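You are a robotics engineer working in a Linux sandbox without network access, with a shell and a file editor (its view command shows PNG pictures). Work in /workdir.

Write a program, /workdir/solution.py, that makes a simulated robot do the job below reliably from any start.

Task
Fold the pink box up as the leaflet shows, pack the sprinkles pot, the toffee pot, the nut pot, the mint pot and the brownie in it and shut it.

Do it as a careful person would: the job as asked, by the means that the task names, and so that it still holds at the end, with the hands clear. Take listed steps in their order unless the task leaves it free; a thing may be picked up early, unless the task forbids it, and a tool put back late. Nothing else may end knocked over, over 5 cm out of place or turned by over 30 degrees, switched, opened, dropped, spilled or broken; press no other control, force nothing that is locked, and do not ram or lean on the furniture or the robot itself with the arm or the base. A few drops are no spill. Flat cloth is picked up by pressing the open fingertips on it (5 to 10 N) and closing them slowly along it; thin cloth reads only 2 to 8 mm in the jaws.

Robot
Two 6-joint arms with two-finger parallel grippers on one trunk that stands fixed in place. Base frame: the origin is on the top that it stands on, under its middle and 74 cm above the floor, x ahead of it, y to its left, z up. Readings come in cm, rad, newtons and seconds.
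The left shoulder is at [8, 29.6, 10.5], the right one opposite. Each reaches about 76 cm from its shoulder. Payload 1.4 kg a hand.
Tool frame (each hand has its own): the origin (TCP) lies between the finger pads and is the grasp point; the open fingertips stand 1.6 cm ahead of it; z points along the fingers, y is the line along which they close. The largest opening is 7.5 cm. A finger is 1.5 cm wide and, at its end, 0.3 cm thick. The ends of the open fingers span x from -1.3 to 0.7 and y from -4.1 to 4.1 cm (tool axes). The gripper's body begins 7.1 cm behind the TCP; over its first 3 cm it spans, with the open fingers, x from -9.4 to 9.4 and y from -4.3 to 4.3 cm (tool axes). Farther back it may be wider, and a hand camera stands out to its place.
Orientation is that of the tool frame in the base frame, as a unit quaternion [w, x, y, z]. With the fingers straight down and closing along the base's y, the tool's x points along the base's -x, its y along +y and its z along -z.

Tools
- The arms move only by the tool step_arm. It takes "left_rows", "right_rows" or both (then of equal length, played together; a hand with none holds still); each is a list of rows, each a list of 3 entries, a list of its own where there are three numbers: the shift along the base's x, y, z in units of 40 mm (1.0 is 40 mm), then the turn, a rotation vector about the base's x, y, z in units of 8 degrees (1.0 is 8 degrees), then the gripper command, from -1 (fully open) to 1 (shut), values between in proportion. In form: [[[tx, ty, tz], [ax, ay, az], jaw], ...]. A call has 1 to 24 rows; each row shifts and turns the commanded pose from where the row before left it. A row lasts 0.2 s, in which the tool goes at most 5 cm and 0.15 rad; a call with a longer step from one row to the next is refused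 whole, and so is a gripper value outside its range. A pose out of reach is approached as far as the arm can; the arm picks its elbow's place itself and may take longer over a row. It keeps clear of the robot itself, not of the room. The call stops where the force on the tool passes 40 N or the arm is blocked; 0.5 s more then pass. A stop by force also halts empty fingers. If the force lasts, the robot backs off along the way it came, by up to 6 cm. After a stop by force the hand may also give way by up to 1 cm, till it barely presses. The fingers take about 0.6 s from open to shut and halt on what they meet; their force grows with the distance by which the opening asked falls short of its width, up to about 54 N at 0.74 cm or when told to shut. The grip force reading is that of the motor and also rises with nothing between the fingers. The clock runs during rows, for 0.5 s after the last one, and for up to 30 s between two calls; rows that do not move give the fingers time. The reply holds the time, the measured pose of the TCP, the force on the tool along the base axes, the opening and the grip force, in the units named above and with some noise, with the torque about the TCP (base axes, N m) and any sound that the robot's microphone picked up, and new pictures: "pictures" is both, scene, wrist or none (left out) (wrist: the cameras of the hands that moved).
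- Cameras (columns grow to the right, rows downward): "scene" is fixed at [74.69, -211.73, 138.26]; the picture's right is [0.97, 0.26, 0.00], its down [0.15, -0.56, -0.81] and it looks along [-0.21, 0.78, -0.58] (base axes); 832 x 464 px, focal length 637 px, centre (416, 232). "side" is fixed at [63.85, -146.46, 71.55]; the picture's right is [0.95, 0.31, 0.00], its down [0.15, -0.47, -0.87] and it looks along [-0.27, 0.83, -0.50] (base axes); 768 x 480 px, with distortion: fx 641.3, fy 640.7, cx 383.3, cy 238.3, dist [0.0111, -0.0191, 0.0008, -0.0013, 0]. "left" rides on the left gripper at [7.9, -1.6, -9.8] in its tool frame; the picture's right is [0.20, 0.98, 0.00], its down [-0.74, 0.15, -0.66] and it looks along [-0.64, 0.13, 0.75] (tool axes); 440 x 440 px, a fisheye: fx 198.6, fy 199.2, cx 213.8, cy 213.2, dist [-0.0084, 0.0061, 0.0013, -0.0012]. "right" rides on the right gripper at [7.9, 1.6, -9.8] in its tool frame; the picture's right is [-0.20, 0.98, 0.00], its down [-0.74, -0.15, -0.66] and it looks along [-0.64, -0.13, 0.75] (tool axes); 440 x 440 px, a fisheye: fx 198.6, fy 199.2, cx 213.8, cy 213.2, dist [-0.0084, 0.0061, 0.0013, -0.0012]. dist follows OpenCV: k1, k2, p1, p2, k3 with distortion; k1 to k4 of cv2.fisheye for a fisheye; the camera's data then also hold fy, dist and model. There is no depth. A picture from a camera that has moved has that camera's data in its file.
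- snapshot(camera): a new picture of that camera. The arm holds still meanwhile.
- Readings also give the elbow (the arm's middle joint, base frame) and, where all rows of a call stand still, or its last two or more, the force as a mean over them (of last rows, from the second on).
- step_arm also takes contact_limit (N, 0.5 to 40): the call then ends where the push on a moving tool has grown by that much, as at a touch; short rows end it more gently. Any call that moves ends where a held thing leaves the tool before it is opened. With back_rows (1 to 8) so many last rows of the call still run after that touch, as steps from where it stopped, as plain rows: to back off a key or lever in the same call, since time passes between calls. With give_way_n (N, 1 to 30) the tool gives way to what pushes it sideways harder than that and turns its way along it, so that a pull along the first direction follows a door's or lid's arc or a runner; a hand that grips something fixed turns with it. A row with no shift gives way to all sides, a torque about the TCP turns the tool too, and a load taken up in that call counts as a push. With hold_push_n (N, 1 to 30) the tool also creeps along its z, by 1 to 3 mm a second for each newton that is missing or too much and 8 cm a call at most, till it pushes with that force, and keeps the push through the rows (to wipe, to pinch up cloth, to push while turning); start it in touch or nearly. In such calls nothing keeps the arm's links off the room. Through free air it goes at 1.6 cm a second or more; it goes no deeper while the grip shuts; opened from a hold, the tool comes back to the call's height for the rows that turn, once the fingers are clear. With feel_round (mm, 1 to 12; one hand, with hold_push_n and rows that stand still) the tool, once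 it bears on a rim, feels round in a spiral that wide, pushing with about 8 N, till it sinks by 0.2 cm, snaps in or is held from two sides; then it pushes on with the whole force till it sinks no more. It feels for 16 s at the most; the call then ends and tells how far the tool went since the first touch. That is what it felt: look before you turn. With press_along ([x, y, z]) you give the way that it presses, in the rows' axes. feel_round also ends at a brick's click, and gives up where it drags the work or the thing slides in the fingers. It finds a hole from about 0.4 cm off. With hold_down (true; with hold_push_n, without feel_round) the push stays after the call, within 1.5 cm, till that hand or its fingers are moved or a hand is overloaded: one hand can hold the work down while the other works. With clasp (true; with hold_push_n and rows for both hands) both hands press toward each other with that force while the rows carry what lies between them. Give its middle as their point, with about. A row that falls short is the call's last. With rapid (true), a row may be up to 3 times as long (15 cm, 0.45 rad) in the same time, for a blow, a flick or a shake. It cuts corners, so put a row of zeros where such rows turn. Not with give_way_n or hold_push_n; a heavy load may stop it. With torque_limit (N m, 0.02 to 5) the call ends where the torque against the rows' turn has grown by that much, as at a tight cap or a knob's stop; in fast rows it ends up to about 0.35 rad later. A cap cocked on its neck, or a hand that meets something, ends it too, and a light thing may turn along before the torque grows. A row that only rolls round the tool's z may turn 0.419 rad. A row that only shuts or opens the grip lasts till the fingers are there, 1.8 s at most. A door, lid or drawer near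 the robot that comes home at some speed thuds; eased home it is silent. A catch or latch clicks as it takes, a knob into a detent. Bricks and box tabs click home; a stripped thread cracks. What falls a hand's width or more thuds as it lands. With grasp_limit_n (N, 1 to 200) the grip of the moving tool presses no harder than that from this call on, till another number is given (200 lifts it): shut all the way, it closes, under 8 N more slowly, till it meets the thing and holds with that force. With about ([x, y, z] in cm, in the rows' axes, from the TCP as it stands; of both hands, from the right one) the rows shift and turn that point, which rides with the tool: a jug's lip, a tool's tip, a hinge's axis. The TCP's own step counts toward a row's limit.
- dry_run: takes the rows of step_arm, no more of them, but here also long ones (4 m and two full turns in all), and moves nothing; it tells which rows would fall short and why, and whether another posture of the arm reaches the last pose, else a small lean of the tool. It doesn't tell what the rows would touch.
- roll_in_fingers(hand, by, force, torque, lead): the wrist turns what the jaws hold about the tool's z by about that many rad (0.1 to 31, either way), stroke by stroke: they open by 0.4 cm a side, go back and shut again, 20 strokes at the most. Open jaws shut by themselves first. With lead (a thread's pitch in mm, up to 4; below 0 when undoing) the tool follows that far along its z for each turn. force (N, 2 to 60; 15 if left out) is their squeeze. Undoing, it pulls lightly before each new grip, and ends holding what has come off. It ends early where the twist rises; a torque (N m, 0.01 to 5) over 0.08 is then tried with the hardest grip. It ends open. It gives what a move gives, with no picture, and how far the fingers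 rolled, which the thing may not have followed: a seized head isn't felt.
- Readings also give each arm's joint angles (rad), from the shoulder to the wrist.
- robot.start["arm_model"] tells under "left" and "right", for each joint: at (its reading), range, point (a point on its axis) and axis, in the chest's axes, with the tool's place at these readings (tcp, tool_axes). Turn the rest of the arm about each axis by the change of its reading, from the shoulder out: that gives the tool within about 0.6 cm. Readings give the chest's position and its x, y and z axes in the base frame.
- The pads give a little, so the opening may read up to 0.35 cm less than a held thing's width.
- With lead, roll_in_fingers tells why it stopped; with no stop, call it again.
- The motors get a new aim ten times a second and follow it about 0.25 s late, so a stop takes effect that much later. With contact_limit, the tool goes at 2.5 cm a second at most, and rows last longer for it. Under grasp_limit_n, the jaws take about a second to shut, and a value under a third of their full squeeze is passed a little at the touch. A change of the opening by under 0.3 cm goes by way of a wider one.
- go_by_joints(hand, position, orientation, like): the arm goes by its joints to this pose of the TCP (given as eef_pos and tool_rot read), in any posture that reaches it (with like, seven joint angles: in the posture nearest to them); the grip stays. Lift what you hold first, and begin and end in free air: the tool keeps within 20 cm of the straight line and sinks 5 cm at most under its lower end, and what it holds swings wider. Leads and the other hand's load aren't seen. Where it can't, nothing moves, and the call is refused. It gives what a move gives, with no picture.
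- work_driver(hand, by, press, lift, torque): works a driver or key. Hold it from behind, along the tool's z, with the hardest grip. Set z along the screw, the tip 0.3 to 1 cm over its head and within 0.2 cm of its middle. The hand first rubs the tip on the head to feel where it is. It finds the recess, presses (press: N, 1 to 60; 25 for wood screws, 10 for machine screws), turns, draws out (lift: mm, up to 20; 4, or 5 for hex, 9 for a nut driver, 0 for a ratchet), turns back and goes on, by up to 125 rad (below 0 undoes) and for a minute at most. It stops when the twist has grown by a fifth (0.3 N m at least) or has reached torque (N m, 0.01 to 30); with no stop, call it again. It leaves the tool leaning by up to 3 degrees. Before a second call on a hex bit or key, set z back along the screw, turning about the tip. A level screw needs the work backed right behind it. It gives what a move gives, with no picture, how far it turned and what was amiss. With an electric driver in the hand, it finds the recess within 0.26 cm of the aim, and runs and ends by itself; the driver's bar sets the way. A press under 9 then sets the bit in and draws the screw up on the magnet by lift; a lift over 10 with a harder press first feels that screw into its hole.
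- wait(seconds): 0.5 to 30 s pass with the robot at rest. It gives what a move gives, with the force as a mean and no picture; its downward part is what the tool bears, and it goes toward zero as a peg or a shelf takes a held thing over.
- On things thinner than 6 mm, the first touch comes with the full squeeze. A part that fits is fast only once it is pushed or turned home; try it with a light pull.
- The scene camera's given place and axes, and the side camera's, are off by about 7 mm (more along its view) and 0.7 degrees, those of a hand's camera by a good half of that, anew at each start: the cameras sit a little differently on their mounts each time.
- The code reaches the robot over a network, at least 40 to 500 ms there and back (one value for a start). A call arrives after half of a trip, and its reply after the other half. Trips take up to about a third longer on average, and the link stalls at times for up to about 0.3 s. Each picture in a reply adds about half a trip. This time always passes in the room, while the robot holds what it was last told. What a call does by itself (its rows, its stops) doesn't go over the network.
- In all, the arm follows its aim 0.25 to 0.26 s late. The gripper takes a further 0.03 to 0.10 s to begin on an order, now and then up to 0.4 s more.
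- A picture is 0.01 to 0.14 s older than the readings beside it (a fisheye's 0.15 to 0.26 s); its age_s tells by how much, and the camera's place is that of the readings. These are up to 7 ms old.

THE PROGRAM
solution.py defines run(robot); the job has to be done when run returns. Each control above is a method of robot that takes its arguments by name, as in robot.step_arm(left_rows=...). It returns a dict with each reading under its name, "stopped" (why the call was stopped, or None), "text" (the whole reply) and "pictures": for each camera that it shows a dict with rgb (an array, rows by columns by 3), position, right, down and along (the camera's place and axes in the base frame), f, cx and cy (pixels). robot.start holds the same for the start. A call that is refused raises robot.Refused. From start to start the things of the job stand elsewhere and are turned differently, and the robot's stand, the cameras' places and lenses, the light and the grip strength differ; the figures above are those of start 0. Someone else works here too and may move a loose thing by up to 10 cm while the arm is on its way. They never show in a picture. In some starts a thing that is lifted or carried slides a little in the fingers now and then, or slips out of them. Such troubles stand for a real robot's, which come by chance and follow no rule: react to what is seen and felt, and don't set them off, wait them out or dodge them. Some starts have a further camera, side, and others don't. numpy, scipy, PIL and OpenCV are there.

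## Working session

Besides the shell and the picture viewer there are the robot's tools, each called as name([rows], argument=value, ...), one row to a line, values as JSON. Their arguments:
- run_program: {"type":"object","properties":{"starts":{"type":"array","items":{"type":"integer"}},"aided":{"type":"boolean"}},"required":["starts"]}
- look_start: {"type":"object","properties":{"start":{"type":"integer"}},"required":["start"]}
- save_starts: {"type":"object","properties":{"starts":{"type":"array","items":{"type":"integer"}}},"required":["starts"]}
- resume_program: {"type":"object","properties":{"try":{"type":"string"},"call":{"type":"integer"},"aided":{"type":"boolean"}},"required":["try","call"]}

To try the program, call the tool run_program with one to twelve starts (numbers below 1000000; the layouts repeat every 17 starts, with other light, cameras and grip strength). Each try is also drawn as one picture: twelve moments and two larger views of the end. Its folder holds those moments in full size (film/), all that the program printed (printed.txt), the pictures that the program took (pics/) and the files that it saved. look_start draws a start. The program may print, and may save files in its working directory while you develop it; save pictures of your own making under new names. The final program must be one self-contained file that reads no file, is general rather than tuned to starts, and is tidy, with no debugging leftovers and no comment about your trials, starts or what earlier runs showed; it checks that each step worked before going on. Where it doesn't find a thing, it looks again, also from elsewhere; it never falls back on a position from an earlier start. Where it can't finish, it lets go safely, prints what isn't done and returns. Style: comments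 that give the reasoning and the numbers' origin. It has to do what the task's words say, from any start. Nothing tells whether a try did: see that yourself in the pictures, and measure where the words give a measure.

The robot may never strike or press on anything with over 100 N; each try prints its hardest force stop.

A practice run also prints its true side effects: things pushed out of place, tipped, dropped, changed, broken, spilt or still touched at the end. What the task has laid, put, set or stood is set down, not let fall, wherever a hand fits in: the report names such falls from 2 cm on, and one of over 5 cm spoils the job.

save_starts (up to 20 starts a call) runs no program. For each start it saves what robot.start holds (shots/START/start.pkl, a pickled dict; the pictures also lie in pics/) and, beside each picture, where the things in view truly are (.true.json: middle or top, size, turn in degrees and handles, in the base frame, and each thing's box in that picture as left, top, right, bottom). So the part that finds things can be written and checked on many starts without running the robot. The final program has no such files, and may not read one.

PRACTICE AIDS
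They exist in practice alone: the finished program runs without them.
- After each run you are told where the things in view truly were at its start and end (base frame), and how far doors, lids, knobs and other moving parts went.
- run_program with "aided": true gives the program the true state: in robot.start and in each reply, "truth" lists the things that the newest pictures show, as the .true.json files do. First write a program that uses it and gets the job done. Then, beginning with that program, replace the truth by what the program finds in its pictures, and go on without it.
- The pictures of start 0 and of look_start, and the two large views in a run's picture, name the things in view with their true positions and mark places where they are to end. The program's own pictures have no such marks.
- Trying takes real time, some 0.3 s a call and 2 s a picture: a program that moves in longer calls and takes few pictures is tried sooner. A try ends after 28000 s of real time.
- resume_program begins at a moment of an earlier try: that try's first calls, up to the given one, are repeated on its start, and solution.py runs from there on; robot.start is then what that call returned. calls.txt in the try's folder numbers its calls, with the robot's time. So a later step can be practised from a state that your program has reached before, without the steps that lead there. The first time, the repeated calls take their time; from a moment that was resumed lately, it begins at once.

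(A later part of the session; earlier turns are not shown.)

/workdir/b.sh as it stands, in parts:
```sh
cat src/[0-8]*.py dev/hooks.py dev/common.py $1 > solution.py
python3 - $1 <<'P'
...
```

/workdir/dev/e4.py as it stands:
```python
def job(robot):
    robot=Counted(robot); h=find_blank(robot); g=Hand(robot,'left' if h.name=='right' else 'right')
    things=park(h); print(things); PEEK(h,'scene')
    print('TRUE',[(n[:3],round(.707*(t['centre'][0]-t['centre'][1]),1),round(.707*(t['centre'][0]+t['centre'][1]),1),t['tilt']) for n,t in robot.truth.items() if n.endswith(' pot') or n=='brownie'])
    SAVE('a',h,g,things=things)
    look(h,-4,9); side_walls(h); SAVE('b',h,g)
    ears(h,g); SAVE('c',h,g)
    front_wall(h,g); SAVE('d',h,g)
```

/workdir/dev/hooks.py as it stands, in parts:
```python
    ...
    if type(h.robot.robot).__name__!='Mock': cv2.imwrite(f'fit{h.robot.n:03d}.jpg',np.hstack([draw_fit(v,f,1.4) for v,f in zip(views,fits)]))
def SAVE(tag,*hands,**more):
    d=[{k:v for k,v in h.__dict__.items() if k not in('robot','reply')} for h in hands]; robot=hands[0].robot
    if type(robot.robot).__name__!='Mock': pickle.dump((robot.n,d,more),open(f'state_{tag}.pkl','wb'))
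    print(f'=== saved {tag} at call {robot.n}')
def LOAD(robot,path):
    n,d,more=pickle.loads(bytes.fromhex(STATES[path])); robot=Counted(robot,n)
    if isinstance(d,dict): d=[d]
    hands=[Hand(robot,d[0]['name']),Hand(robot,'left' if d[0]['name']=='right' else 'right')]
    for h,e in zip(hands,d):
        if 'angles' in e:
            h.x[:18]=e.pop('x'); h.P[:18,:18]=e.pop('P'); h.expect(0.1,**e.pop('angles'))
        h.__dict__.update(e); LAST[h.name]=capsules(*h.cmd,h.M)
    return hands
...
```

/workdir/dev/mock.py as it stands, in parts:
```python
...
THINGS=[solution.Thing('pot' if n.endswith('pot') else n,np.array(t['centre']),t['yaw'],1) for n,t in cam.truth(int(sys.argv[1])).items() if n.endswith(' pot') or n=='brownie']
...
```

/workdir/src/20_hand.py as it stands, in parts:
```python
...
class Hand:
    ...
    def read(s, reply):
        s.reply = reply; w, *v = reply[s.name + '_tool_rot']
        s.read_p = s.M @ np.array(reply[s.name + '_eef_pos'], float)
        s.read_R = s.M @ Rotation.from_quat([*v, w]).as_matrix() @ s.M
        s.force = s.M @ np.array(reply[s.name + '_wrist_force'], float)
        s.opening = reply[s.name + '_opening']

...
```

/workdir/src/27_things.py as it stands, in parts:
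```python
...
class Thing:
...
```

```bash
cd /workdir && cat src/25_find.py src/26_start.py src/27_things.py src/35_pick.py src/40_lid.py src/50_job.py
```

```text
# ---------------------------------------------------------------- finding the blank
def pink_mask(view):
    """+1 on the card, -1 elsewhere, 0 where the hand hides the view. log(R B / G^2) is 0.35 on the card and -0.1 on wood, whatever the light."""
    return (np.where(view.rose > 0.12, 1, -1) * view.open).astype(np.float32)


def ground(centre, half, step, z=0.0):
    """A square grid of points at this height."""
    a = np.arange(-half, half + 1e-6, step)
    return np.stack(np.broadcast_arrays(centre[0] + a[:, None], centre[1] + a[None], z), -1)


def pink_middle(view):
    """The middle of the largest pink patch round the robot; the leaflet's drawings are far smaller than the blank."""
    P = ground((10, 0), 70, 1.0)
    n, _, stats, middles = cv2.connectedComponentsWithStats((sample(pink_mask(view), view.project(P)) > 0).astype(np.uint8))
    if n < 2 or stats[1:, 4].max() < 200: return None
    col, row = middles[1 + np.argmax(stats[1:, 4])]
    return P[round(row), round(col)]


def pink_places(views, angles, box, cm, degrees):
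    """The places round this one where the card's faces cover the most pink, the best first."""
    xy = ground((0, 8), 28, 2.0)[..., :2].reshape(-1, 2); k = panel_at(xy); xy, k = xy[k >= 0], k[k >= 0]
    Rs, ts = placements(angles); faces = np.einsum('nij,nj->ni', Rs[k][:, :, :2], xy) + ts[k]
    middle = faces.mean(0) * [1, 1, 0]; shifts = ground(box[0] + box[1] @ middle, cm, 1.5).reshape(-1, 3)
    masks, found = [pink_mask(v) for v in views], []
    for turn in np.arange(-degrees, degrees, 5.0):
        B = rot(Z, turn) @ box[1]; P = shifts[:, None] + (faces - middle) @ B.T
        score = sum((sample(m, v.project(P)) * ((P - v.p) @ v.R[:, 2] > 0)).sum(1) for v, m in zip(views, masks))
        found.append((score.max(), turn, (shifts[score.argmax()] - B @ middle, B)))
    found.sort(key=lambda f: -f[0]); kept = []
    for f in found:
        if all(abs(wrap(f[1] - other[1])) > 12 for other in kept): kept.append(f)
    return [f[2] for f in kept[:3]]


def overhead(h, radius, toward, z, tilt=0.0, lean=0.0, roll=0.0):
    """A picture with the TCP so far from the shoulder at this bearing."""
    out = heading(toward); p = SHOULDER * [1, 1, 0] + radius * out + z * Z
    h.travel(*hover(p, rot(out, lean) @ upright(p, tilt, roll), 4.5), 7.5, over=4.5, grasp_limit_n=200)
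    return h.view()


# Radius, bearing from the blank's front, height, tilt, lean and roll: each joint stands differently in some of them.
ROUND = ((26, 0, 14, 8, 0, 0), (29, 0, 18, 25, 0, 0), (34, 0, 8, 20, 0, 0), (27, 15, 7, 10, -25, 0), (29, 0, 8, 5, 0, 70),
         (28, -20, 7, 25, 25, 0), (29, 0, 7, 10, 0, -60), (21, 0, 6, -10, 0, 0))

def find_blank(robot):
    """Find the blank in the scene camera's picture, then in the hand's; it is also the pattern that the arm is calibrated on."""
    scene = robot.start['pictures']['scene']; middle = pink_middle(View(scene))
    h = Hand(robot, 'right' if middle[1] < 0 else 'left'); far = View(h.picture(scene))
    h.put(pink_places([far], {}, (h.M @ middle - 8 * Y, np.eye(3)), 12, 180)[0])
    toward = float(np.clip(bearing(h.at(0, -6, 0) - SHOULDER), -45, 15))
    views = [overhead(h, r, toward + b, *rest) for r, b, *rest in ROUND[:2]]
    h.learn_mount(views)
    for v in views: h.place(v)
    h.put(pink_places(views + [far], {}, h.box(), 9, 180)[0]); h.study(views, (1, 0))
    for r, b, *rest in ROUND[2:]:
        views.append(overhead(h, r, toward + b, *rest)); h.study(views[-1:], (0, 0))
    h.learn_mount(views)
    # On the scale from blue to yellow the card is as grey as paper, so it tells the picture's colour cast.
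    h.grey = np.median(np.concatenate([v.yellow[pink_mask(v) > 0] for v in views]))
    return h

# ---------------------------------------------------------------- finding the things to pack
HEIGHT, SIZE = {'pot': 2.7, 'brownie': 2.4}, {'pot': 4.6, 'brownie': 5.0}


class Thing:
    def __init__(s, kind, p, turn=0.0, score=0.0):
        s.kind, s.p, s.turn, s.score = kind, p * [1, 1, 0], turn, score

    def __repr__(s): return f'{s.kind}({.707*(s.p[0]-s.p[1]):.1f},{.707*(s.p[0]+s.p[1]):.1f},{s.turn:.0f}|{s.score:.2f})'


def outline(kind):
    """Points on the rim of a thing's white part, with their normals: a pot's round lid, or the 4.7 x 1.7 cm band on the brownie."""
    if kind == 'pot':
        normals = np.array([heading(a) for a in range(0, 360, 20)])
        return 2.3 * normals, normals
    rim = [((u, 0.85 * k, 0), k * Y) for u in (-1.8, -0.6, 0.6, 1.8) for k in (-1, 1)]
    rim += [((2.35 * k, v, 0), k * X) for v in (-0.3, 0.3) for k in (-1, 1)]
    return np.array([r[0] for r in rim]), np.array([r[1] for r in rim])


def likeness(h, views, kind, centre, half, step, turns, blur):
    """For each turn, and each place of a grid: how much of that rim is whiter within than without (1: all of it)."""
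    pad = int(4.5 / step); P = ground(centre, half + pad * step, step, HEIGHT[kind]); n = len(P) - 2 * pad
    total, weight = np.zeros((2, len(turns), n, n), np.float32); rim, normals = outline(kind)
    def shifted(points): return [np.s_[i:i + n, j:j + n] for i, j, _ in pad + np.round(points / step).astype(int)]
    def square(cm): return np.ones((int(cm / 2 / step) * 2 + 1,) * 2)
    for v in views:
        uv, d = v.project(P), P - v.p
        # A view counts by its pixels per cm, and no more from 5 on.
        sharp = np.clip(v.f[0] * -d[..., 2] / np.sum(d * d, -1) / 5, 0, 1) ** 2
        seen = (sample(v.open, uv) * sharp * (d @ v.R[:, 2] > 0)).astype(np.float32)
        r, g, b = np.moveaxis(np.log(sample(cv2.GaussianBlur(v.rgb.astype(np.float32), (0, 0), 0.6), uv) + 8), 2, 0)
        # Wood is poor in blue, and the card's pink is taken off. Closing over 0.7 cm wipes out the print.
        pink = np.maximum(r + b - 2 * g - 0.12, 0)
        white, red = [cv2.morphologyEx(a, cv2.MORPH_CLOSE, square(0.7)) for a in (b - 2 * pink, r)]
        # Unlike the leaflet's drawings, a thing has mostly wood or card round it, and the brownie has dark sides.
        wood = ((r + g - 2 * b > h.grey + 0.15) | (pink > 0.05)).astype(np.float32)
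        likely = np.minimum(1, sum(wood[a] for a in shifted(4.3 * outline('pot')[1])) / 9)
        if kind == 'brownie': likely *= np.clip(red - cv2.erode(np.where(seen > 0, red, 9), square(7)), 0, 1)[pad:-pad, pad:-pad]
        for k, turn in enumerate(turns):
            for pair in zip(rim - blur * normals, rim + blur * normals):
                a, b = shifted(pair @ rot(Z, turn).T); w = np.minimum(seen[a], seen[b])
                total[k] += w * likely * np.tanh((white[a] - white[b]) / 0.2); weight[k] += w
    P = P[pad:-pad, pad:-pad]
    off_the_feet = np.min([np.hypot(P[..., 0] - x, P[..., 1] - y) for x, y in ((0, 0), (6, 30), (6, -30))], 0) > 9
    return total / (weight + 0.04 * len(rim)) * off_the_feet * (h.off_leaflet(P * [1, 1, 0]) > 1.5), P


def spot(h, views, centre, half, most, least=0.72):
    """The things within so many cm of a place, the likeliest first; most: how many of each kind there may be."""
    turns = {'pot': np.array([0]), 'brownie': np.arange(0, 180, 15)}; most = dict(most); found = []
    maps = {kind: likeness(h, views, kind, centre, half, 0.3, turns[kind], 0.5) for kind in most}
    while any(most.values()):
        kind = max((k for k in most if most[k]), key=lambda k: maps[k][0].max()); score, P = maps[kind]
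        if score.max() < least: break
        k, i, j = np.unravel_index(score.argmax(), score.shape)
        near = turns[kind][k] + np.arange(-12, 13, 4 if kind == 'brownie' else 30)
        fine, Q = likeness(h, views, kind, P[i, j], 0.7, 0.07, near, 0.25); w = np.maximum(fine - fine.max() + 0.03, 0)
        found.append(Thing(kind, np.einsum('kij,ijc->c', w, Q) / w.sum(), w.sum((1, 2)) @ near / w.sum(), score.max())); most[kind] -= 1
        for other, _ in maps.values(): other[:, np.linalg.norm(P - P[i, j], axis=-1) < 4] = 0
    return found


def find_leaflet(h, views):
    """Lay the leaflet's foot and the lower part of its ends where paper borders on wood. It is 42 cm wide."""
    def on_board(along, up): return along, 0.5 * up, up
    us, ends = np.linspace(-20, 20, 15), [(k, z) for k in (-1, 1) for z in (1, 2, 3, 4, 5)]
    within = [on_board(u, z) for u in us for z in (0.5, 1.2)] + [on_board(20.2 * k, z) for k, z in ends]
    without = [(u, -d, 0) for u in us for d in (0.5, 1.5)] + [on_board(21.6 * k, z) for k, z in ends]
    paper = [(np.where((v.yellow < h.grey + 0.18) & (v.rose < 0.12), 1, -1) * v.open).astype(np.float32) for v in views]
    foot, axes, _ = h.leaflet; sign = np.repeat([1, -1], len(within)); found = []
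    feet = foot + np.array([(a, b, 0) for a in np.arange(-14, 14, 0.7) for b in np.arange(-2, 14, 0.7)]) @ axes.T
    for turn in range(-12, 13, 2):
        P = feet[:, None] + np.array(within + without) @ (rot(Z, turn) @ axes).T
        score = sum((sample(m, v.project(P)) * ((P - v.p) @ v.R[:, 2] > 0)) @ sign for v, m in zip(views, paper))
        found.append((score.max(), feet[score.argmax()], rot(Z, turn) @ axes))
    score, foot, axes = max(found, key=lambda f: f[0]); print('   leaflet', round(score), foot @ table(1, 0), foot @ table(0, 1), bearing(axes[:, 0]))
    if score > len(within): h.leaflet = foot, axes, 21.3


def bare(h, views, p, things):
    """Whether some view shows wood all over the room that a thing and the open jaws take here."""
    P = ground(p, 4.5, 0.5).reshape(-1, 3); P = P[np.linalg.norm(P - p, axis=1) < 4.6]; wood = np.zeros(len(P), bool)
    for v in views:
        uv = v.project(P); seen = (sample(v.open, uv) > 0.99) & ((P - v.p) @ v.R[:, 2] > 0)
        wood |= seen & ((sample(v.yellow, uv) > h.grey + 0.18) | (sample(v.rose, uv) > 0.15))
    for t in things: wood |= np.linalg.norm(P - t.p, axis=1) < 6
    return wood.all()

# ---------------------------------------------------------------- moving the things
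KIT = {'pot': 4, 'brownie': 1}
# Radius, bearing, height and tilt of the views that cover the table.
SURVEY = ((42, -40, 14, 28), (44, -20, 14, 30), (36, -2, 14, 26), (27, 30, 14, 20), (31, 70, 14, 24))
# The box sweeps neither of these two patches, right and left of the leaflet.
PARKING = [table(*q) for q in ((66.5, 16), (71.5, 11.7), (73, 18), (78.5, 7.5), (78.5, 14), (82, 2),
                               (9, 20), (2.5, 20), (-4, 20), (-0.8, 25.7), (15.5, 19), (-7.3, 25.7))]
SQUEEZE = {'pot': 12, 'brownie': 8}


def aside(p):
    s, n = p @ table(1, 0), p @ table(0, 1)
    return np.linalg.norm((p - SHOULDER)[:2]) < 62.5 and (s < 17 and n > 18 or s > 65.5 and n > 11 or s > 77.5 and n > 1.2)


def survey(h):
    views = [overhead(h, *q) for q in SURVEY]
    if h.leaflet[2] > 25: find_leaflet(h, views)
    things = spot(h, views, (35, -30), 56, KIT); print('   survey', things)
    return things, views


def jaws(camera, pitch):
    """Fingers down and the camera toward this bearing; then the tips swung away from it."""
    return rot(np.cross(Z, heading(camera)), pitch) @ frame(-Z, heading(camera))


def holding(thing, R, floor=0.0):
    """The TCP's place when the pads, 1.1 cm from their tips, lie just under the thing's top."""
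    return thing.p + Z * (floor + HEIGHT[thing.kind] - 0.65) - 0.5 * R[:, 2]


def off_thing(P, thing):
    """How far points are from a thing, beside it or over it."""
    d = (P - thing.p) @ rot(Z, thing.turn)
    beside = np.hypot(d[:, 0], d[:, 1]) if thing.kind == 'pot' else np.abs(d[:, :2]).max(1)
    return np.maximum(beside - SIZE[thing.kind] / 2, d[:, 2] - HEIGHT[thing.kind] - CARD)


def best_jaws(h, thing, pitch, gap, obstacles, floor=0.0):
    """The way to stand the jaws round a thing that leaves the most room (1: enough), and that room."""
    home = bearing(SHOULDER - thing.p)
    rolls = range(-100, 101, 10) if thing.kind == 'pot' else wrap(thing.turn - home, 90) + np.array([-90, 0, 90])
    points = np.vstack([FINGERS + np.sign(FINGERS * Y) * gap / 2, BODY])
    def room(roll):
        R = jaws(home + roll, pitch); p = holding(thing, R, floor); P = p + points @ R.T
        free = min([h.off_leaflet(P).min() / 3, (p + BODY @ R.T)[:, 2].min()] + [off(P).min() for off in obstacles])
        return min(1, free / 0.8, margin(p, R) / 0.1) - 0.001 * abs(roll) - 0.004 * abs(pitch - 15), R
    return max(map(room, rolls), key=lambda r: r[0])


def refind(h, thing, others):
    """Look at a thing from close by; someone may have moved it. Returns whether it is in the picture."""
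    found = spot(h, [h.view()], thing.p, 13, KIT)
    found = [t for t in found if all(np.linalg.norm(t.p - o.p) > 3 for o in others)]
    print('   refind', thing, found)
    if not found: return False
    thing.__dict__.update(min(found, key=lambda t: np.linalg.norm(t.p - thing.p) + 5 * (t.kind != thing.kind)).__dict__)
    return True


def move_thing(h, thing, others, goal, turn=None, floor=0.0, over=4.8, walls=()):
    """Pick a thing up and set it down at the goal."""
    obstacles = [lambda P, o=o: off_thing(P, o) for o in others]
    def plan():
        there = Thing('pot' if turn is None else thing.kind, goal, turn or 0.0)
        ways = [(best_jaws(h, thing, pitch, wide, obstacles), best_jaws(h, there, pitch, SIZE[thing.kind] + 1, obstacles + list(walls), floor))
                for pitch in range(0, 55, 5)]
        (a, R), (b, Q) = max(ways, key=lambda w: min(w[0][0], w[1][0]) + 0.1 * (w[0][0] + w[1][0])); print('   room', round(a, 2), round(b, 2))
        return R, Q
    for _ in range(4):
        wide, was = SIZE[thing.kind] + 2.2, thing.p
        R, Q = plan(); h.travel(*hover(holding(thing, R), R, 4.0), 7.5, over=over, grasp_limit_n=200)
        if not refind(h, thing, others): return False
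        if np.linalg.norm(thing.p - was) < 1.5: break
    R, Q = plan(); p = holding(thing, R)
    h.settle(*hover(p, R, 3.0), wide, within=0.2); h.go(p, R, speed=1.2, trimmed=True)
    h.go(None, None, 0, rest=2, grasp_limit_n=SQUEEZE[thing.kind], trimmed=True)
    if abs(h.opening - SIZE[thing.kind]) > 0.9:
        h.go(None, None, 7.5, grasp_limit_n=200); h.withdraw(0, 4)
        return False
    thing.p, thing.turn = goal, thing.turn + bearing(Q[:, 0]) - bearing(R[:, 0]); p = holding(thing, Q, floor)
    h.travel(*hover(p, Q, over), over=over); h.settle(*hover(p, Q, over), within=0.2)
    h.go(p + 0.1 * Z, Q, speed=1.2, rest=1, trimmed=True)
    h.go(None, None, SIZE[thing.kind] + 1, rest=1, grasp_limit_n=200, trimmed=True); h.go(*hover(p, Q, over), speed=2, trimmed=True)
    return True


def park(h):
    """Clear the table where the box is going to be worked."""
    things, views = survey(h)
    spots = [p for p in PARKING if h.off_leaflet(p) > 5.5 and bare(h, views, p, things)]; print('   spots', [(round(p @ table(1, 0)), round(p @ table(0, 1))) for p in spots])
    for _ in range(9):
        todo = sorted((t for t in things if not aside(t.p)), key=lambda t: np.linalg.norm(t.p - SHOULDER))
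        if not todo: return things
        thing = todo[0]; others = [t for t in things if t is not thing]
        free = [p for p in spots if all(np.linalg.norm(p - o.p) > 6.2 for o in others)]
        if not free: break
        if not move_thing(h, thing, others, min(free, key=lambda p: np.linalg.norm(p - thing.p))): things, _ = survey(h)
    raise GiveUp('the things cannot be set aside')


# ---------------------------------------------------------------- the lid
FAR = place(78, -11, 48)


def tilt_back(box, degrees):
    """Steps that stand the tray up on its back wall by so much, and put it down again."""
    # With the crease off the table only the lid's end bears on it, and the pads can hold the small torque.
    up = [tipped(box, 9.15, -a) for a in np.linspace(0, degrees, 10)]
    up = [(c + min(1.2, 0.4 * k) * Z, B) for k, (c, B) in enumerate(up)]
    return [up[1:], up[-2::-1]]


def fold_edge(h, name):
    """Clamp a wing or the flap while the lid stands off the table, take the lid down and fold it over."""
    at, axis = axis_of(name); out = np.cross(Z, axis); flat = dict(back=0, lid=0)
    first, top = (max(40, h.angles['back'] + h.angles['lid'] + 20), 124) if name == 'flap' else (32, 142)
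    def pose(grip, a): return h.on('lid', *astride(name, *grip, a, a, CARD), **flat)
    def path(grip):
        crease = at + grip[0] * axis
        lift = h.on('lid', crease, np.eye(3))[0] - h.at(crease)
        q, Q = pose(grip, first); normal = h.dir(rot(axis, first) @ Z)
        edge = h.on(name, crease + WIDTH[name[:4]] * out - CARD / 2 * Z, Q)[0]
        start = q + lift; start = start + normal * ((edge - start) @ normal - 0.6 + gap / 2) + 0.3 * Q[:, 2]
        return [(start - 4 * Q[:, 2], Q), (start, Q), (q + lift, Q)] + [pose(grip, a) for a in np.linspace(first + 25, top, 8)]
    gap = 4.5; spots = (0, 3, -3) if name == 'flap' else (26 * axis[1], 28 * axis[1])
    ways = [path((along, pitch, cam)) for along in spots for pitch in (0, 15, -15, 25, -25, 33, -33) for cam in (1, -1)]
    before, start, shut, *way = ways[best(h, ways)]
    h.travel(*before, gap, over=9, grasp_limit_n=200); h.settle(before[0] + before[1][:, 2], before[1], within=0.2)
    h.go(*start, speed=1.5, trimmed=True); PEEK(h)
    h.move([((start[0] + shut[0]) / 2, start[1], 2.2), (*shut, 0)], speed=0.5, rest=2, grasp_limit_n=40, trimmed=True); PEEK(h)
    h.move([(*w, 0) for w in way], turn=6, trimmed=True); PEEK(h)
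    h.move([(*w, 0) for w in way[-2:0:-1]], turn=6, trimmed=True)
    h.go(None, None, 3, grasp_limit_n=200, trimmed=True); h.withdraw(6); PEEK(h)
    look(h, 24, 13, **{name: (0.53 * top, 30, 0)}, back=(8, 20), lid=(0,))

# ---------------------------------------------------------------- the job
def side_walls(h):
    # The ear that lies about 36 cm from the shoulder is the easier to reach; it is the handle that takes the blank to its place.
    def trouble(ear): return abs(np.linalg.norm((ear - SHOULDER)[:2]) - 36) + 2 * max(0, 13 - h.off_leaflet(ear))
    first = min((-1, 1), key=lambda side: trouble(h.at(side * 11, -12, 0)))
    for side in (first, -first):
        for _ in range(4):
            if pinch_ear(h, side) > 15: break
        else: raise GiveUp('an ear cannot be lifted')
        lift_side(h, side, WALLS if side == first else None)
    for side in (-1, 1): fold_side(h, side)


def ears(h, g):
    carry(h, between(h.box(), EARS)); look(h, -2, moved=(1.5, 3), sideL=(75,), sideR=(75,))
    hold_down(g, h, 2, 28)
    for side, end in ((-1, 1), (1, 1), (-1, -1), (1, -1)): fold_ear(h, side, end, 174)
    let_go(g)


def front_wall(h, g):
    to = place(52, -2, 37)
    carry(h, between(h.box(), to, 3), [tipped(to, -9.15, a) for a in (10, 20, 30, 46)], [tipped(to, -9.15, a) for a in (30, 15, 0)], spots=(-5.5,), depth=3.5)
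    look(h, -4, moved=(1.5, 4), sideL=(72,), sideR=(72,), front=(15, 0))
    carry(h, between(h.box(), FRONT)); look(h, -6, moved=(1.5, 3), sideL=(72,), sideR=(72,))
    SAVE('f', h, g)
    call_helper(g, h, 6, 8); hold = SideHold(g)
    h.study([glance(h, -2, -13, 13, 60, over=11)], (0.5, 1), sideR=(70,))
    square_side(h, -1)
    roll_front(h, hold)
    h.expect(1.5, front=90, top=85, inner=95, sideL=89, sideR=89, earFL=90, earFR=90)
    g.withdraw(4, 5, 4); g.draw_in()
    look(h, -3); print('   clicks', seat_tabs(h))
    h.expect(0.3, front=89.5, top=89, inner=91, sideL=89.5, sideR=89.5, earFL=90, earFR=90)
```

```bash
cd /workdir && cat src/30_fold.py
```

```text
# ---------------------------------------------------------------- looking at the box
def place(s, n, yaw):
    return table(s, n), rot(Z, yaw)


def between(a, b, n=6):
    turn = wrap(bearing(b[1][:, 0]) - bearing(a[1][:, 0]))
    return [(a[0] + (b[0] - a[0]) * t, rot(Z, turn * t) @ a[1]) for t in np.arange(1, n + 1) / n]


def upright(p, tilt=0.0, roll=0.0):
    """Fingers down and tilted outward, camera toward the shoulder."""
    return rot(np.cross(outward(p), Z), tilt) @ frame(-Z, -outward(p)) @ rot(Z, roll)


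def glance(h, x, y, z, roll=0.0, over=8.0):
    """A picture with the fingers over this point of the box."""
    p = h.at(x, y, z); h.travel(*hover(p, upright(p, 0 if roll else 12, roll), 0), 7.5, over=over, grasp_limit_n=200)
    return h.view()


def look(h, y, z=11.0, moved=(1.0, 2.0), **unsure):
    """Look at the box from its left and from its right: one view alone leaves a wall's angle open."""
    p, R = h.pose(); first = math.copysign(70, joints(p, R)[0][5])
    return h.study([glance(h, 0, y, z, roll) for roll in (first, -first)], moved, **unsure)


def best(h, plans):
    """Of several lists of poses, the index of the one that keeps farthest from the joints' stops, and the hand from the table and the leaflet."""
    def room(p, R): return min(0.3, margin(p, R), (p[2] + (BODY @ R[2]).min() - 0.7) / 5, (h.off_leaflet(p + HULL @ R.T).min() - 1) / 10)
    return int(np.argmax([min(room(*q[:2]) for q in plan) - 0.002 * i for i, plan in enumerate(plans)]))


# ---------------------------------------------------------------- side walls
REACH = 1.7
WALLS = place(48, -8, 66)


def pinch_ear(h, side):
    """One finger holds the side wall down, the other takes the ear's end and tilts it up."""
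    name = 'earF' + 'LR'[side > 0]; angle = h.angles[name]; top = 44 - angle
    o, u = h.at(side * 10.8, -8.8, 0), h.dir(-Y); axis = np.cross(u, Z)
    def pose(cam, pitch, at, z, lean, gap, press=0.0):
        R = rot(axis, lean) @ rot(-u * np.sign(cam @ axis), pitch) @ frame(-Z, cam)
        tip = o + at * u + Z * (z + 0.45 * abs(R[2, 0]) + max(0, 0.3 * math.sin(math.radians(lean))))
        return loaded(tip + gap / 2 * rot(axis, lean) @ u - REACH * R[:, 2], R, -press * Z, tip)
    ways = [(h.dir(c * X), pitch) for pitch in (0, 8, -8, 16, -16) for c in (-side, side)]
    way = ways[best(h, [[pose(*w, -1, 4, -3, 7.4), pose(*w, -1, 0, top, 6)] for w in ways])]
    p, R = pose(*way, -1, 1.3 + 5 * math.sin(math.radians(angle)), -3, 7.45)
    h.travel(p + 1.5 * Z, R, 7.45, over=7); h.settle(p, R)
    h.go(*pose(*way, -1, 0, -3, 7.45), speed=0.5, trimmed=True)
    h.go(*pose(*way, -1.2, 0, -3, 1 + 5.92 * math.cos(math.radians(angle))), 0, rest=2, grasp_limit_n=11, trimmed=True)
    gap = min(h.opening, 7)
    h.move([(*pose(*way, -1 + 0.6 * t, 0.35, top * t, gap - 0.8 * t, 12), 0) for t in (0.2, 0.4, 0.6, 0.8, 1)], turn=8, trimmed=True)
    p, R = h.pose(); h.go(p - 0.5 * R[:, 2] + 0.3 * Z, R, 7.5, grasp_limit_n=200)
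    h.go(p - 3 * R[:, 2] + 3 * Z)
    h.study([glance(h, side * 6, -9, 9, over=6)], **{name: (20, 5, 35)})
    return h.angles[name]


def lift_side(h, side, to=None):
    """Clamp the raised ear across its two edges: it is a lever for the side wall, and a handle for the blank."""
    wall, ear = 'side' + 'LR'[side > 0], 'earF' + 'LR'[side > 0]; to = to or h.box()
    p = (side * 11.33, -8.8 - 3.5 * math.cos(math.radians(h.angles[ear])), 2.2)
    grips = [rot(-X, pitch) @ frame(-Z, Y) for pitch in (8, 14, 2, 20)]
    R = grips[best(h, [[h.on(wall, p, R), h.on(wall, p, R, to, **{wall: 62})] for R in grips])]
    q, Q = h.on(wall, p, R)
    h.travel(q + 3 * Z, Q, 6.5, over=7); h.settle(q + 0.4 * Z, Q, within=0.2)
    h.go(q, Q, trimmed=True); h.go(None, None, 0, rest=2, grasp_limit_n=40, trimmed=True)
    if np.linalg.norm(to[0] - h.box()[0]) > 0.1:
        h.move([(*h.on(wall, p, R, b), 0) for b in between(h.box(), to)], speed=1.5, turn=4, trimmed=True); h.put(to)
    h.move([(*h.on(wall, p, R, **{wall: a}), 0) for a in (10, 20, 30, 40, 50, 62, 50, 40, 30)], turn=6, trimmed=True)
    h.go(None, None, 6.5, grasp_limit_n=200, trimmed=True)
    q, Q = h.pose(); h.go(q - 5 * Q[:, 2])
    look(h, -4, 9, **{wall: (26, 10), ear: (h.angles[ear],)})


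WIDTH = {'side': 5.15, 'wing': 4.35, 'flap': 4.2}


def astride(name, along, pitch, cam, wall, hand, gap, depth=2.1):
    """A pose on the flat parent panel: the jaws lie astride this panel's free edge, turned about its crease by `hand`,
    and the outer pad's tip touches the panel, which is turned by `wall`, so deep below that edge."""
    at, axis = axis_of(name); out = np.cross(Z, axis)
    R = rot(axis, hand) @ frame(rot(Z, pitch) @ -out, cam * axis)
    tip = at + along * axis + rot(axis, wall) @ ((WIDTH[name[:4]] - depth) * out - CARD / 2 * Z)
    return tip + rot(axis, hand) @ Z * gap / 2 - REACH * R[:, 2], R


# The hand's lean and gap while the outer finger goes over the crease to the one that presses on the card.
FLATTEN = ((10, 6.8), (20, 6.1), (30, 5.4), (32, 4.7), (32, 4.0), (32, 3.2), (29, 2.4), (21, 1.9), (10, 1.5))


def flatten(h, name, spots):
    """Fold an upright panel flat on its parent: one finger holds that down, just beyond the panel's sweep."""
    at, axis = axis_of(name); out = np.cross(Z, axis); width = WIDTH[name[:4]]; c, B = h.box()
    anchor = min(width + 0.4, 7.0 - width * math.cos(math.radians(h.angles[name])))
    def pose(along, pitch, cam, lean, gap, z=0.0, press=0.0):
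        R = rot(axis, lean) @ rot(out, pitch) @ frame(-Z, cam * axis)
        tip = at + along * axis - anchor * out + Z * (CARD / 2 + z + 0.45 * abs(R[2, 0]) + 0.3 * math.sin(math.radians(lean)))
        p = tip + gap / 2 * rot(axis, lean) @ out - REACH * R[:, 2]
        return (*loaded(c + B @ p, B @ R, -press * B @ (Z + 0.1 * out), c + B @ tip), gap)
    grips = [(np.array([*spot, 0]) @ axis, pitch, cam) for spot in spots for pitch in (0, 10, -10, 20, -20) for cam in (1, -1)]
    grip = grips[best(h, [[pose(*g, 0, 7.5, 6)] + [pose(*g, *w) for w in FLATTEN] for g in grips])]
    h.travel(*pose(*grip, 0, 7.5, 5.5), over=7, grasp_limit_n=25); h.settle(*pose(*grip, 0, 7.5, 0.8), within=0.2, speed=2)
    h.go(*pose(*grip, 0, 7.5, 0, 16), rest=1, trimmed=True)
    for w in FLATTEN:
        h.go(*pose(*grip, *w, 0, 20), turn=8, trimmed=True)
    PEEK(h)
    h.move([pose(*grip, *w, 0, 16) for w in FLATTEN[-2::-1]] + [pose(*grip, 0, 7.5, 0, 8), pose(*grip, 0, 7.5, 6)], turn=8, trimmed=True)


def fold_side(h, side):
    """Clamp the half-raised side wall and fold it flat on the base, since it springs back by about 75 degrees."""
    wall, ear = 'side' + 'LR'[side > 0], 'earF' + 'LR'[side > 0]
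    up = [(a, a, CARD) for a in np.linspace(45, 153, 11)]
    def pose(grip, *where, **more): return h.on('base', *astride(wall, *grip, *where, **more))
    grips = [(side * 3.2, side * pitch, -side) for pitch in (15, 22, 30, 38)]
    grip = grips[best(h, [[pose(g, *w) for w in up] for g in grips])]
    # The lower finger goes in just under the wall's edge.
    q, Q = pose(grip, 45, 45, CARD); normal = h.dir(-side, 0, 1) / math.sqrt(2); gap = 4.0
    edge = h.on(wall, (side * 13.8, 0, 0), Q)[0]
    start = q + normal * ((edge - q) @ normal - 0.5 + gap / 2) + 0.4 * Q[:, 2]
    h.travel(start - 4 * Q[:, 2], Q, gap, over=7); h.settle(start - 3 * Q[:, 2], Q, within=0.2)
    h.go(start, Q, speed=1.5, trimmed=True)
    h.move([(start + (q - start) / 2, Q, 2.0), (q, Q, 0)], speed=0.5, rest=2, grasp_limit_n=40, trimmed=True)
    h.move([(*pose(grip, *w), 0) for w in up + up[-2:3:-1]], turn=6, trimmed=True)
    h.go(None, None, 3, grasp_limit_n=200, trimmed=True)
    q, Q = h.pose(); h.go(q - 5 * Q[:, 2])
    look(h, -2, **{wall: (80, 50, 25), ear: (-2, 15), 'earB' + ear[-1]: (-2,)})


def tipped(box, hinge, degrees):
    """The box's pose when it is turned about the crease at this y, which stays on the table."""
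    c, B = box; at = c + B @ [0, hinge, 0]; H = rot(B[:, 0], degrees)
    return at + H @ (c - at), H @ B


def carry(h, *stations, spots=(0, -5, 5), depth=2.6):
    """Hold the box by a side wall and take it through these poses, each a list of small steps."""
    plans = []
    for side in (-1, 1):
        wall = 'side' + 'LR'[side > 0]
        for y in spots:
            for pitch in (10, 25, 18, -5, -20):
                for cam in (Y, -Y):
                    p, R = (side * (13.8 + REACH - depth), y, CARD / 2), frame(rot(Z, side * pitch) @ (-side * X), cam)
                    plans.append([h.on(wall, p, R, b) for b in [h.box()] + sum(stations, [])])
    (q, Q), *way = plans[best(h, plans)]
    h.travel(q - (depth + 1) * Q[:, 2], Q, 3.5, grasp_limit_n=200); h.go(q, Q, speed=1.5)
    h.go(None, None, 0, rest=2, grasp_limit_n=200)
    for steps in stations:
        h.move([(*w, 0) for w in way[:len(steps)]], speed=1.5, turn=4, rest=1); way = way[len(steps):]
    h.put(stations[-1][-1])
    h.go(None, None, 3)
    q, Q = h.pose(); h.go(q - (depth + 2.4) * Q[:, 2])


# ---------------------------------------------------------------- the second hand
def call_helper(g, h, x, y):
    """Bring the other hand over this point of the box, and let it see the box for itself."""
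    h.draw_in(-50); g.hear(h); g.draw_in(bearing(g.at(-x, y, 0) - SHOULDER))
    views = [g.view()]
    for back, z in ((8, 13), (2, 9)):
        p = g.at(-x, y, z); p -= back * outward(p)
        g.travel(*hover(p, upright(p, 20), 0), over=7); views.append(g.view())
    g.learn_mount(views); g.study(views, (0, 0))


def hold_down(g, h, x, y, force=14, tilt=30, roll=0):
    """The other hand presses on this point of the card, so that the box stays where it is."""
    call_helper(g, h, x, y)
    tip = g.at(-x, y, CARD)
    R = upright(tip, tilt, roll); p = tip - min(FINGERS[:4] @ R.T, key=lambda q: q[2])
    g.move([(p + 6.5 * Z, R, 0), (p + 2.5 * Z, R, 0)], speed=2, grasp_limit_n=200); g.note_lag()
    g.go(p, R, speed=0.7, trimmed=True); g.go(*loaded(p, R, -force * Z, tip), speed=0.7, turn=2, rest=2, trimmed=True)


def let_go(g):
    p, R = g.pose(); g.go(p + 0.5 * Z, R, speed=1.0, turn=3); g.go(p + 7 * Z, R); g.draw_in()


# ---------------------------------------------------------------- ears
EARS = place(54, -1, 45)
# The edges of the shut fingers in tool axes, from the tip 5 cm up, as the hand's camera shows them.
FINGERS = np.array([(x, side * (0.3 + 0.2 * d), 1.6 - d) for d in np.arange(0, 5.1, 0.25)
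                    for x in (-0.7 - 0.65 * d, 0.7 + 0.08 * d) for side in (-1, 1)])


def touch(point, push, R, depth):
    """The TCP's place when the shut fingers, reaching so far below this point of an upright card's
    top edge, touch it from behind; and the slope of the side that touches."""
    rim = (FINGERS - TIP * Z) @ R.T
    near = (rim[rim[:, 2] < depth] @ push).max()
    return point - depth * Z - near * push - TIP * R[:, 2], (near - (rim[:4] @ push).max()) / depth


def fold_ear(h, side, end, peak):
    """Push the ear round with the shut fingers, far past square."""
    ear = 'ear' + 'FB'[end > 0] + 'LR'[side > 0]; start = h.angles[ear]
    def path(tilt, roll, swing):
        way, slopes = [], []
        for a in (start - 16, *np.linspace(start, peak, 12)):
            point, A = h.on(ear, (side * 13.5, end * 13.1, 0), np.eye(3), **{ear: a})
            R = upright(point, tilt, roll + side * end * swing * (a - peak / 2))
            p, slope = touch(point, unit(A[:, 2] * [1, 1, 0]), R, 2.4)
            way.append((p, R)); slopes.append(slope)
        return min(0.2, min(margin(*q) for q in [(way[0][0] + 3.5 * Z, way[0][1])] + way)) - 0.2 * np.mean(slopes[4:]) - 0.0005 * abs(tilt), way
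    _, way = max((path(tilt, roll, swing) for tilt in (-10, 0, 10, 20, 30) for roll in (-80, -40, 0, 40, 80) for swing in (-0.4, 0, 0.4)), key=lambda w: w[0])
    p, R = way[0]
    h.travel(p + 3.5 * Z, R, 0, grasp_limit_n=200)
    h.move([(*q, 0) for q in way], speed=1.5, rest=1); PEEK(h)
    h.move([(*q, 0) for q in way[-2:5:-1]] + [(*hover(*way[6], 7), 0)], speed=2)
    look(h, end * 2 - 4, **{ear: (0.55 * peak, 30, 0), 'side' + ear[-1]: (h.angles['side' + ear[-1]],)})


# ---------------------------------------------------------------- the front wall
FRONT = place(33, 0, 43)


def across(h, y, z, gap, lean, push=(0.0, 0.0)):
    """Jaws along the box, with the tip of the leading pad at this place and pushing so hard (y, z)."""
    R = h.box()[1] @ rot(X, lean) @ rot(-Y, 22) @ frame(-Z, -X); tip = h.at(0.3, y, z + 0.17)
    ahead = h.dir(rot(X, lean) @ Y)
    return (*loaded(tip - gap / 2 * ahead - REACH * R[:, 2], R, h.dir(0, *push), tip), gap)


def on_front(panel, y, z, front, top=0.0, inner=0.0):
    """Where this point of the flat blank's middle line gets to, and the normal of the panel's outside."""
    Rs, ts = placements(dict(front=front, top=top, inner=inner)); k = NAMES.index(panel)
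    return Rs[k] @ [0, y, z] + ts[k], -Rs[k][:, 2]


def square_side(h, side, y=-6.0):
    """Push a side wall upright and let it come back slowly: the crease's friction then keeps it as steep as it can rest."""
    wall = 'side' + 'LR'[side > 0]
    def path(tilt, roll):
        way, slopes = [], []
        for a in np.linspace(52, 104, 7):
            point, _ = h.on(wall, (side * 13.8, y, 0), np.eye(3), **{wall: a}); R = upright(point, tilt, roll)
            p, slope = touch(point, h.dir(-side * X), R, 1.4)
            way.append((p, R, 0)); slopes.append(slope)
        return min(0.2, min(margin(*q[:2]) for q in [(way[0][0] + 3.5 * Z, way[0][1])] + way)) - 0.2 * np.mean(slopes) - 0.0005 * abs(tilt), way
    _, way = max((path(tilt, roll) for tilt in (-30, -20, -10, 0, 10, 20) for roll in range(-100, 101, 20)), key=lambda w: w[0])
    p, R, _ = way[0]
    h.travel(p + 3.5 * Z, R, 0, grasp_limit_n=200)
    h.move(way, speed=1.5, rest=1); PEEK(h)
    h.move(way[-2:1:-1], speed=0.2); PEEK(h)
    h.withdraw(0, 5)


class SideHold:
    """The other hand holds its near side wall and presses it on the table; its readings tell if the box slides."""
    def __init__(s, g, y=3.5):
        s.g, s.y, s.p = g, y, (-(13.8 + REACH - 2.8), y, CARD / 2)
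        grips = [frame(rot(Z, -pitch) @ X, cam) for pitch in (20, 25, 30, 35) for cam in (Y, -Y)]
        s.R = grips[best(g, [[g.on('sideL', s.p, R), g.on('sideL', s.p, R, sideL=90)] for R in grips])]
        q, Q = g.on('sideL', s.p, s.R)
        g.travel(q - 4 * Q[:, 2], Q, 4.0, grasp_limit_n=200); g.go(q, Q, speed=1.5); g.note_lag()
        g.go(q, Q, 0, rest=2, trimmed=True); s.stand(g.angles['sideL'])

    def stand(s, degrees, force=24):
        g = s.g; way = [g.on('sideL', s.p, s.R, sideL=a) for a in np.linspace(g.angles['sideL'], degrees, 4)[1:]]
        g.move([(*loaded(*w, -force * Z, g.at(-8.65, s.y, 0)), 0) for w in way], speed=1.0, turn=4, rest=1, trimmed=True)
        g.expect(2, sideL=degrees)

    def crease(s, h):
        """The point of the wall's crease under the jaws, and the crease's bearing, as the first hand sees them."""
        s.g.read(h.reply); p, R = s.g.pose(); R = R @ s.R.T
        return MIRROR @ (p + R @ [-8.65 - s.p[0], 0, 0]), bearing(MIRROR @ R[:, 1])

    def tie(s, h): s.tied = h.box(), s.crease(h)

    def follow(s, h):
        ((c, B), (p0, a0)), (p, a) = s.tied, s.crease(h); H = rot(Z, a - a0)
        h.put((p + H @ (c - p0), H @ B)); print('      follow', B.T @ (h.box()[0] - c), round(a - a0, 1))


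def roll_front(h, hold):
    """Push the front wall up against the side that the other hand holds, press the inner wall over the ears, and squeeze the two together."""
    gap = 4.1
    def under(front, lean, gap, more=0.0):
        edge, _ = on_front('inner', -19.8, 0, front); ahead, down = rot(X, lean) @ Y, rot(X, lean) @ -Z
        depth = min(1.5, (edge[2] - 0.55 - gap * ahead[2]) / -down[2])
        tip = edge + depth * down - (0.3 + 0.2 * depth) * ahead + more * Y
        return across(h, tip[1], tip[2], gap, lean)
    def on_inner(bend):
        top = min(0.85 * bend, 85)
        return on_front('inner', np.interp(bend, (40, 90, 180), (-18.3, -17.9, -18.2)), 0, 90.5, top, bend - top)[0]
    def over(ahead, down):
        lean = max(3, 18 - ahead / 5)
        return across(h, on_inner(ahead)[1] - 0.3 * np.clip((100 - ahead) / 20, 0, 1), on_inner(down)[2], gap, lean)
    def bent():
        p, R = h.pose(); c, B = h.box(); tip = B.T @ (p + REACH * R[:, 2] - c) + (gap / 2 + 0.3) * Y
        return math.degrees(math.atan2(tip[1] + 9.15, tip[2] - 5.5))
    def step(pose): h.track([pose], most=34); hold.follow(h)
    hold.tie(h); start = h.angles['front']; p, R, _ = under(start, 24, 0, -1.5)
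    h.travel(p + 0.3 * Z, R, 0, over=9)
    for front, lean, opening in ((start, 24, 0), (start / 2 + 23, 23, 0), (46, 22, 0), (58, 20, gap), (72, 20, gap)): step(under(front, lean, opening))
    PEEK(h); hold.stand(92); h.read(hold.g.reply); hold.follow(h); PEEK(h)
    step(under(82, 20, gap)); step(over(0, 0))
    for _ in range(14):
        bend = max(0, bent()); print('      bend', round(bend)); PEEK(h)
        if bend > 97: break
        step(over(bend + 18, bend + np.interp(bend, (30, 80), (4, 14))))
    else: raise Stopped('the inner wall does not go over')
    g = hold.g; p, R = g.pose(); g.go(p, R, speed=1, turn=3); g.go(None, None, 2.5); PEEK(h)
    for bend in (122, 140, 157, 172):
        tip = on_inner(bend); h.track([across(h, tip[1], tip[2], tip[1] + 9.3, 0)], most=34, grasp_limit_n=40); PEEK(h)
    h.note_lag(); h.press([(*across(h, -8.3, 1.6, 1.0, 0)[:2], 0)], speed=0.6, rest=3); PEEK(h)
    h.go(None, None, 3, grasp_limit_n=200); h.withdraw(0, 6); PEEK(h)


def seat_tabs(h):
    """Press on the fold, so that the tabs go fully into their slots. Returns how many were heard to click."""
    clicks = 0
    for x in (-3.5, 3.5):
        tip = h.at(x, -8.6, 5.45)
        ways = [rot(h.dir(-Y), pitch) @ frame(-Z, h.dir(0, cam, 0)) for pitch in (0, 10, -10, 20) for cam in (1, -1)]
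        R = ways[best(h, [[(tip + 5 * Z - REACH * R[:, 2], R)] for R in ways])]; p = tip - REACH * R[:, 2]
        h.travel(p + 2 * Z, R, 0, over=8); h.settle(p + 0.8 * Z, R)
        h.go(*loaded(p, R, -22 * Z, tip), speed=0.6, rest=2, trimmed=True); clicks += h.reply['text'].count('click'); PEEK(h)
        h.go(p + 3 * Z, R)
        if clicks >= 2: break
    return clicks
```

```bash
cd /workdir && cat b.sh s.sh r.sh q.sh p.sh && python3 - <<'E'
import re
s=open('dev/hooks.py').read()
s=s.replace("""    if type(robot.robot).__name__!='Mock': pickle.dump((robot.n,d,more),open(f'state_{tag}.pkl','wb'))""","""    more={'things':[(t.kind,t.p,t.turn,t.score) for t in THINGS]}
    if type(robot.robot).__name__!='Mock': pickle.dump((robot.n,d,more),open(f'state_{tag}.pkl','wb'))""")
s=s.replace("def SAVE(tag,*hands,**more):","THINGS=[]\ndef SAVE(tag,*hands,things=None):\n    if things is not None: THINGS[:]=things")
s=s.replace("""    if isinstance(d,dict): d=[d]
""","""    if isinstance(d,dict): d=[d]
    THINGS[:]=[Thing(*t) for t in more.get('things',[])]
""")
open('dev/hooks.py','w').write(s)
E
sh b.sh dev/e4.py && python3 dev/mock.py 3 | tail -5; D=runs/060_start3 sh s.sh | tail -40
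```

```text
cat src/[0-8]*.py dev/hooks.py dev/common.py $1 > solution.py
python3 - $1 <<'P'
import re,sys
open('solution.py','a').write('\nSTATES='+repr({p:open('runs/'+p,'rb').read().hex() for p in re.findall(r"LOAD\(robot,'([^']+)'",open(sys.argv[1]).read())})+'\n')
P
sh r.sh | sed 's/tips .*\] \[\(.*\)\] off .*\] \[/tip \1 [/; s/ follow/ f/; s/!! other arm [0-9. ]* [a-z_]*:[0-9]*//'
sh q.sh 190 | sed 's/box\[.*F\[/F[/; s/ [a-z_]*:\([0-9]*\) t=[0-9]*/ \1/; s/#[0-9]* peek//' | paste -sd' ' | sed 's/ #\([0-9]*\)/\n#\1/g; s/  */ /g' | cut -c1-${1:-220}
sh p.sh 260 | sed 's/earBL=[0-9]* //; s/earBR=[0-9]* //; s/tilt0 //; s/BOX.[^ ]* [0-9]* //; s/  */ /g; s/\. / /g; s/\.\]/]/g' | cut -c1-${1:-170}
d=${D:-$(ls -td runs/* | head -1)}; echo $d; date +%T; cut -c1-${1:-220} $d/log.txt
   !! low -2.84 pinch_ear:848
   !! other arm 3.8 5 5 fold_ear:1005
   !! other arm 3.3 3 5 fold_ear:1005
   !! margin 0.02 row 12 of 13 carry:946 [-0.82  0.76  1.16  1.52  1.3   0.22]
mock done
#29r 1196 F[-0 0 1] o=6.81/6.80 g=0.1 
#30r 1196 F[-0 -0 1] o=6.81/6.80 g=0.0 
#31r 1196 F[0 1 1] o=6.81/6.80 g=0.1 
#32r 1197 F[ 1 -1 1] o=4.43/0.00 g=14.7 
#33r 1202 F[-3 0 -1] o=4.43/0.00 g=14.8 
#34r 1202 F[-3 -1 -1] o=4.43/0.00 g=14.8 
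#35r 1203 F[0 0 1] o=4.43/0.00 g=14.3 
#36r 1204 F[-3 0 1] o=5.56/5.60 g=0.1 
#37r 1204 F[ 0 1 -2] o=5.56/5.60 g=0.1 room 1.0 1.0
#38r 1192 F[1 0 1] o=7.48/7.50 g=0.1 refind pot(56.7,16.1,-12|0.97) [pot(56.6,16.1,-12|0.95)] room 1.0 1.0
#40r 1196 F[-0 -0 0] o=6.83/6.80 g=0.0 
#41r 1196 F[-1 1 0] o=6.83/6.80 g=0.0 
#42r 1196 F[-0 -0 1] o=6.83/6.80 g=0.0 
#43r 1197 F[-2 4 1] o=4.52/0.00 g=7.4 
#44r 1202 F[ 0 -0 1] o=4.52/0.00 g=7.7 
#45r 1202 F[ 1 -0 1] o=4.52/0.00 g=7.2 
#46r 1203 F[-1 2 0] o=4.52/0.00 g=7.4 
#47r 1204 F[-1 3 -1] o=5.64/5.60 g=0.1 
#48r 1204 F[ 1 -1 -0] o=5.64/5.60 g=0.1 room 0.94 0.93
#49r 1192 F[-0 -5 1] o=7.51/7.50 g=0.0 refind pot(73.9,1.9,-12|0.97) [pot(73.9,1.9,-12|0.95)] room 0.94 0.93
#51r 1196 F[ 0 -0 0] o=6.81/6.80 g=0.0 
#52r 1196 F[ 0 -0 2] o=6.81/6.80 g=0.2 
#53r 1196 F[-1 1 1] o=6.81/6.80 g=0.0 
#54r 1197 F[-0 -1 2] o=4.54/0.00 g=6.9 
#55r 1202 F[-1 7 -1] o=4.54/0.00 g=7.2 
#56r 1202 F[-1 6 -2] o=4.54/0.00 g=6.9 
#57r 1202 F[-1 7 -1] o=4.54/0.00 g=7.4 
#58r 1203 F[-1 -0 1] o=4.54/0.00 g=6.7 
#59r 1204 F[-1 8 -1] o=5.64/5.60 g=0.1 
#60r 1204 F[ 1 -7 1] o=5.64/5.60 g=0.1 room 0.87 0.83
#61r 1192 F[ 0 -4 0] o=7.48/7.50 g=0.1 refind brownie(80.7,-2.5,140|0.95) [brownie(80.3,-2.6,135|0.95)] room 0.87 0.83
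#63r 1196 F[ 0 -4 0] o=7.48/7.50 g=0.1 
#64r 1196 F[-1 0 0] o=7.48/7.50 g=0.1 
#65r 1196 F[1 1 1] o=7.48/7.50 g=0.1 
#66r 1197 F[-0 -1 2] o=4.98/0.00 g=7.6 
#67r 1202 F[ 0 1 -0] o=4.98/0.00 g=7.2 
#68r 1202 F[-1 -1 -0] o=4.98/0.00 g=7.8 
#69r 1203 F[2 7 0] o=4.98/0.00 g=7.2 
#70r 1204 F[ 2 8 -1] o=6.04/6.00 g=0.0 
#71r 1204 F[-2 -5 1] o=6.04/6.00 g=0.1 [pot(9.0,20.0,6|0.96), pot(66.5,16.0,340|0.95), pot(78.5,7.5,-19|0.95), brownie(82.0,2.0,-156|0.95), pot(76.6,13.8,-12|0.90)] tilt0 TRUE [('spr', 77.1, 13.2, 0), ('tof', 9.0, 19.2, 
```

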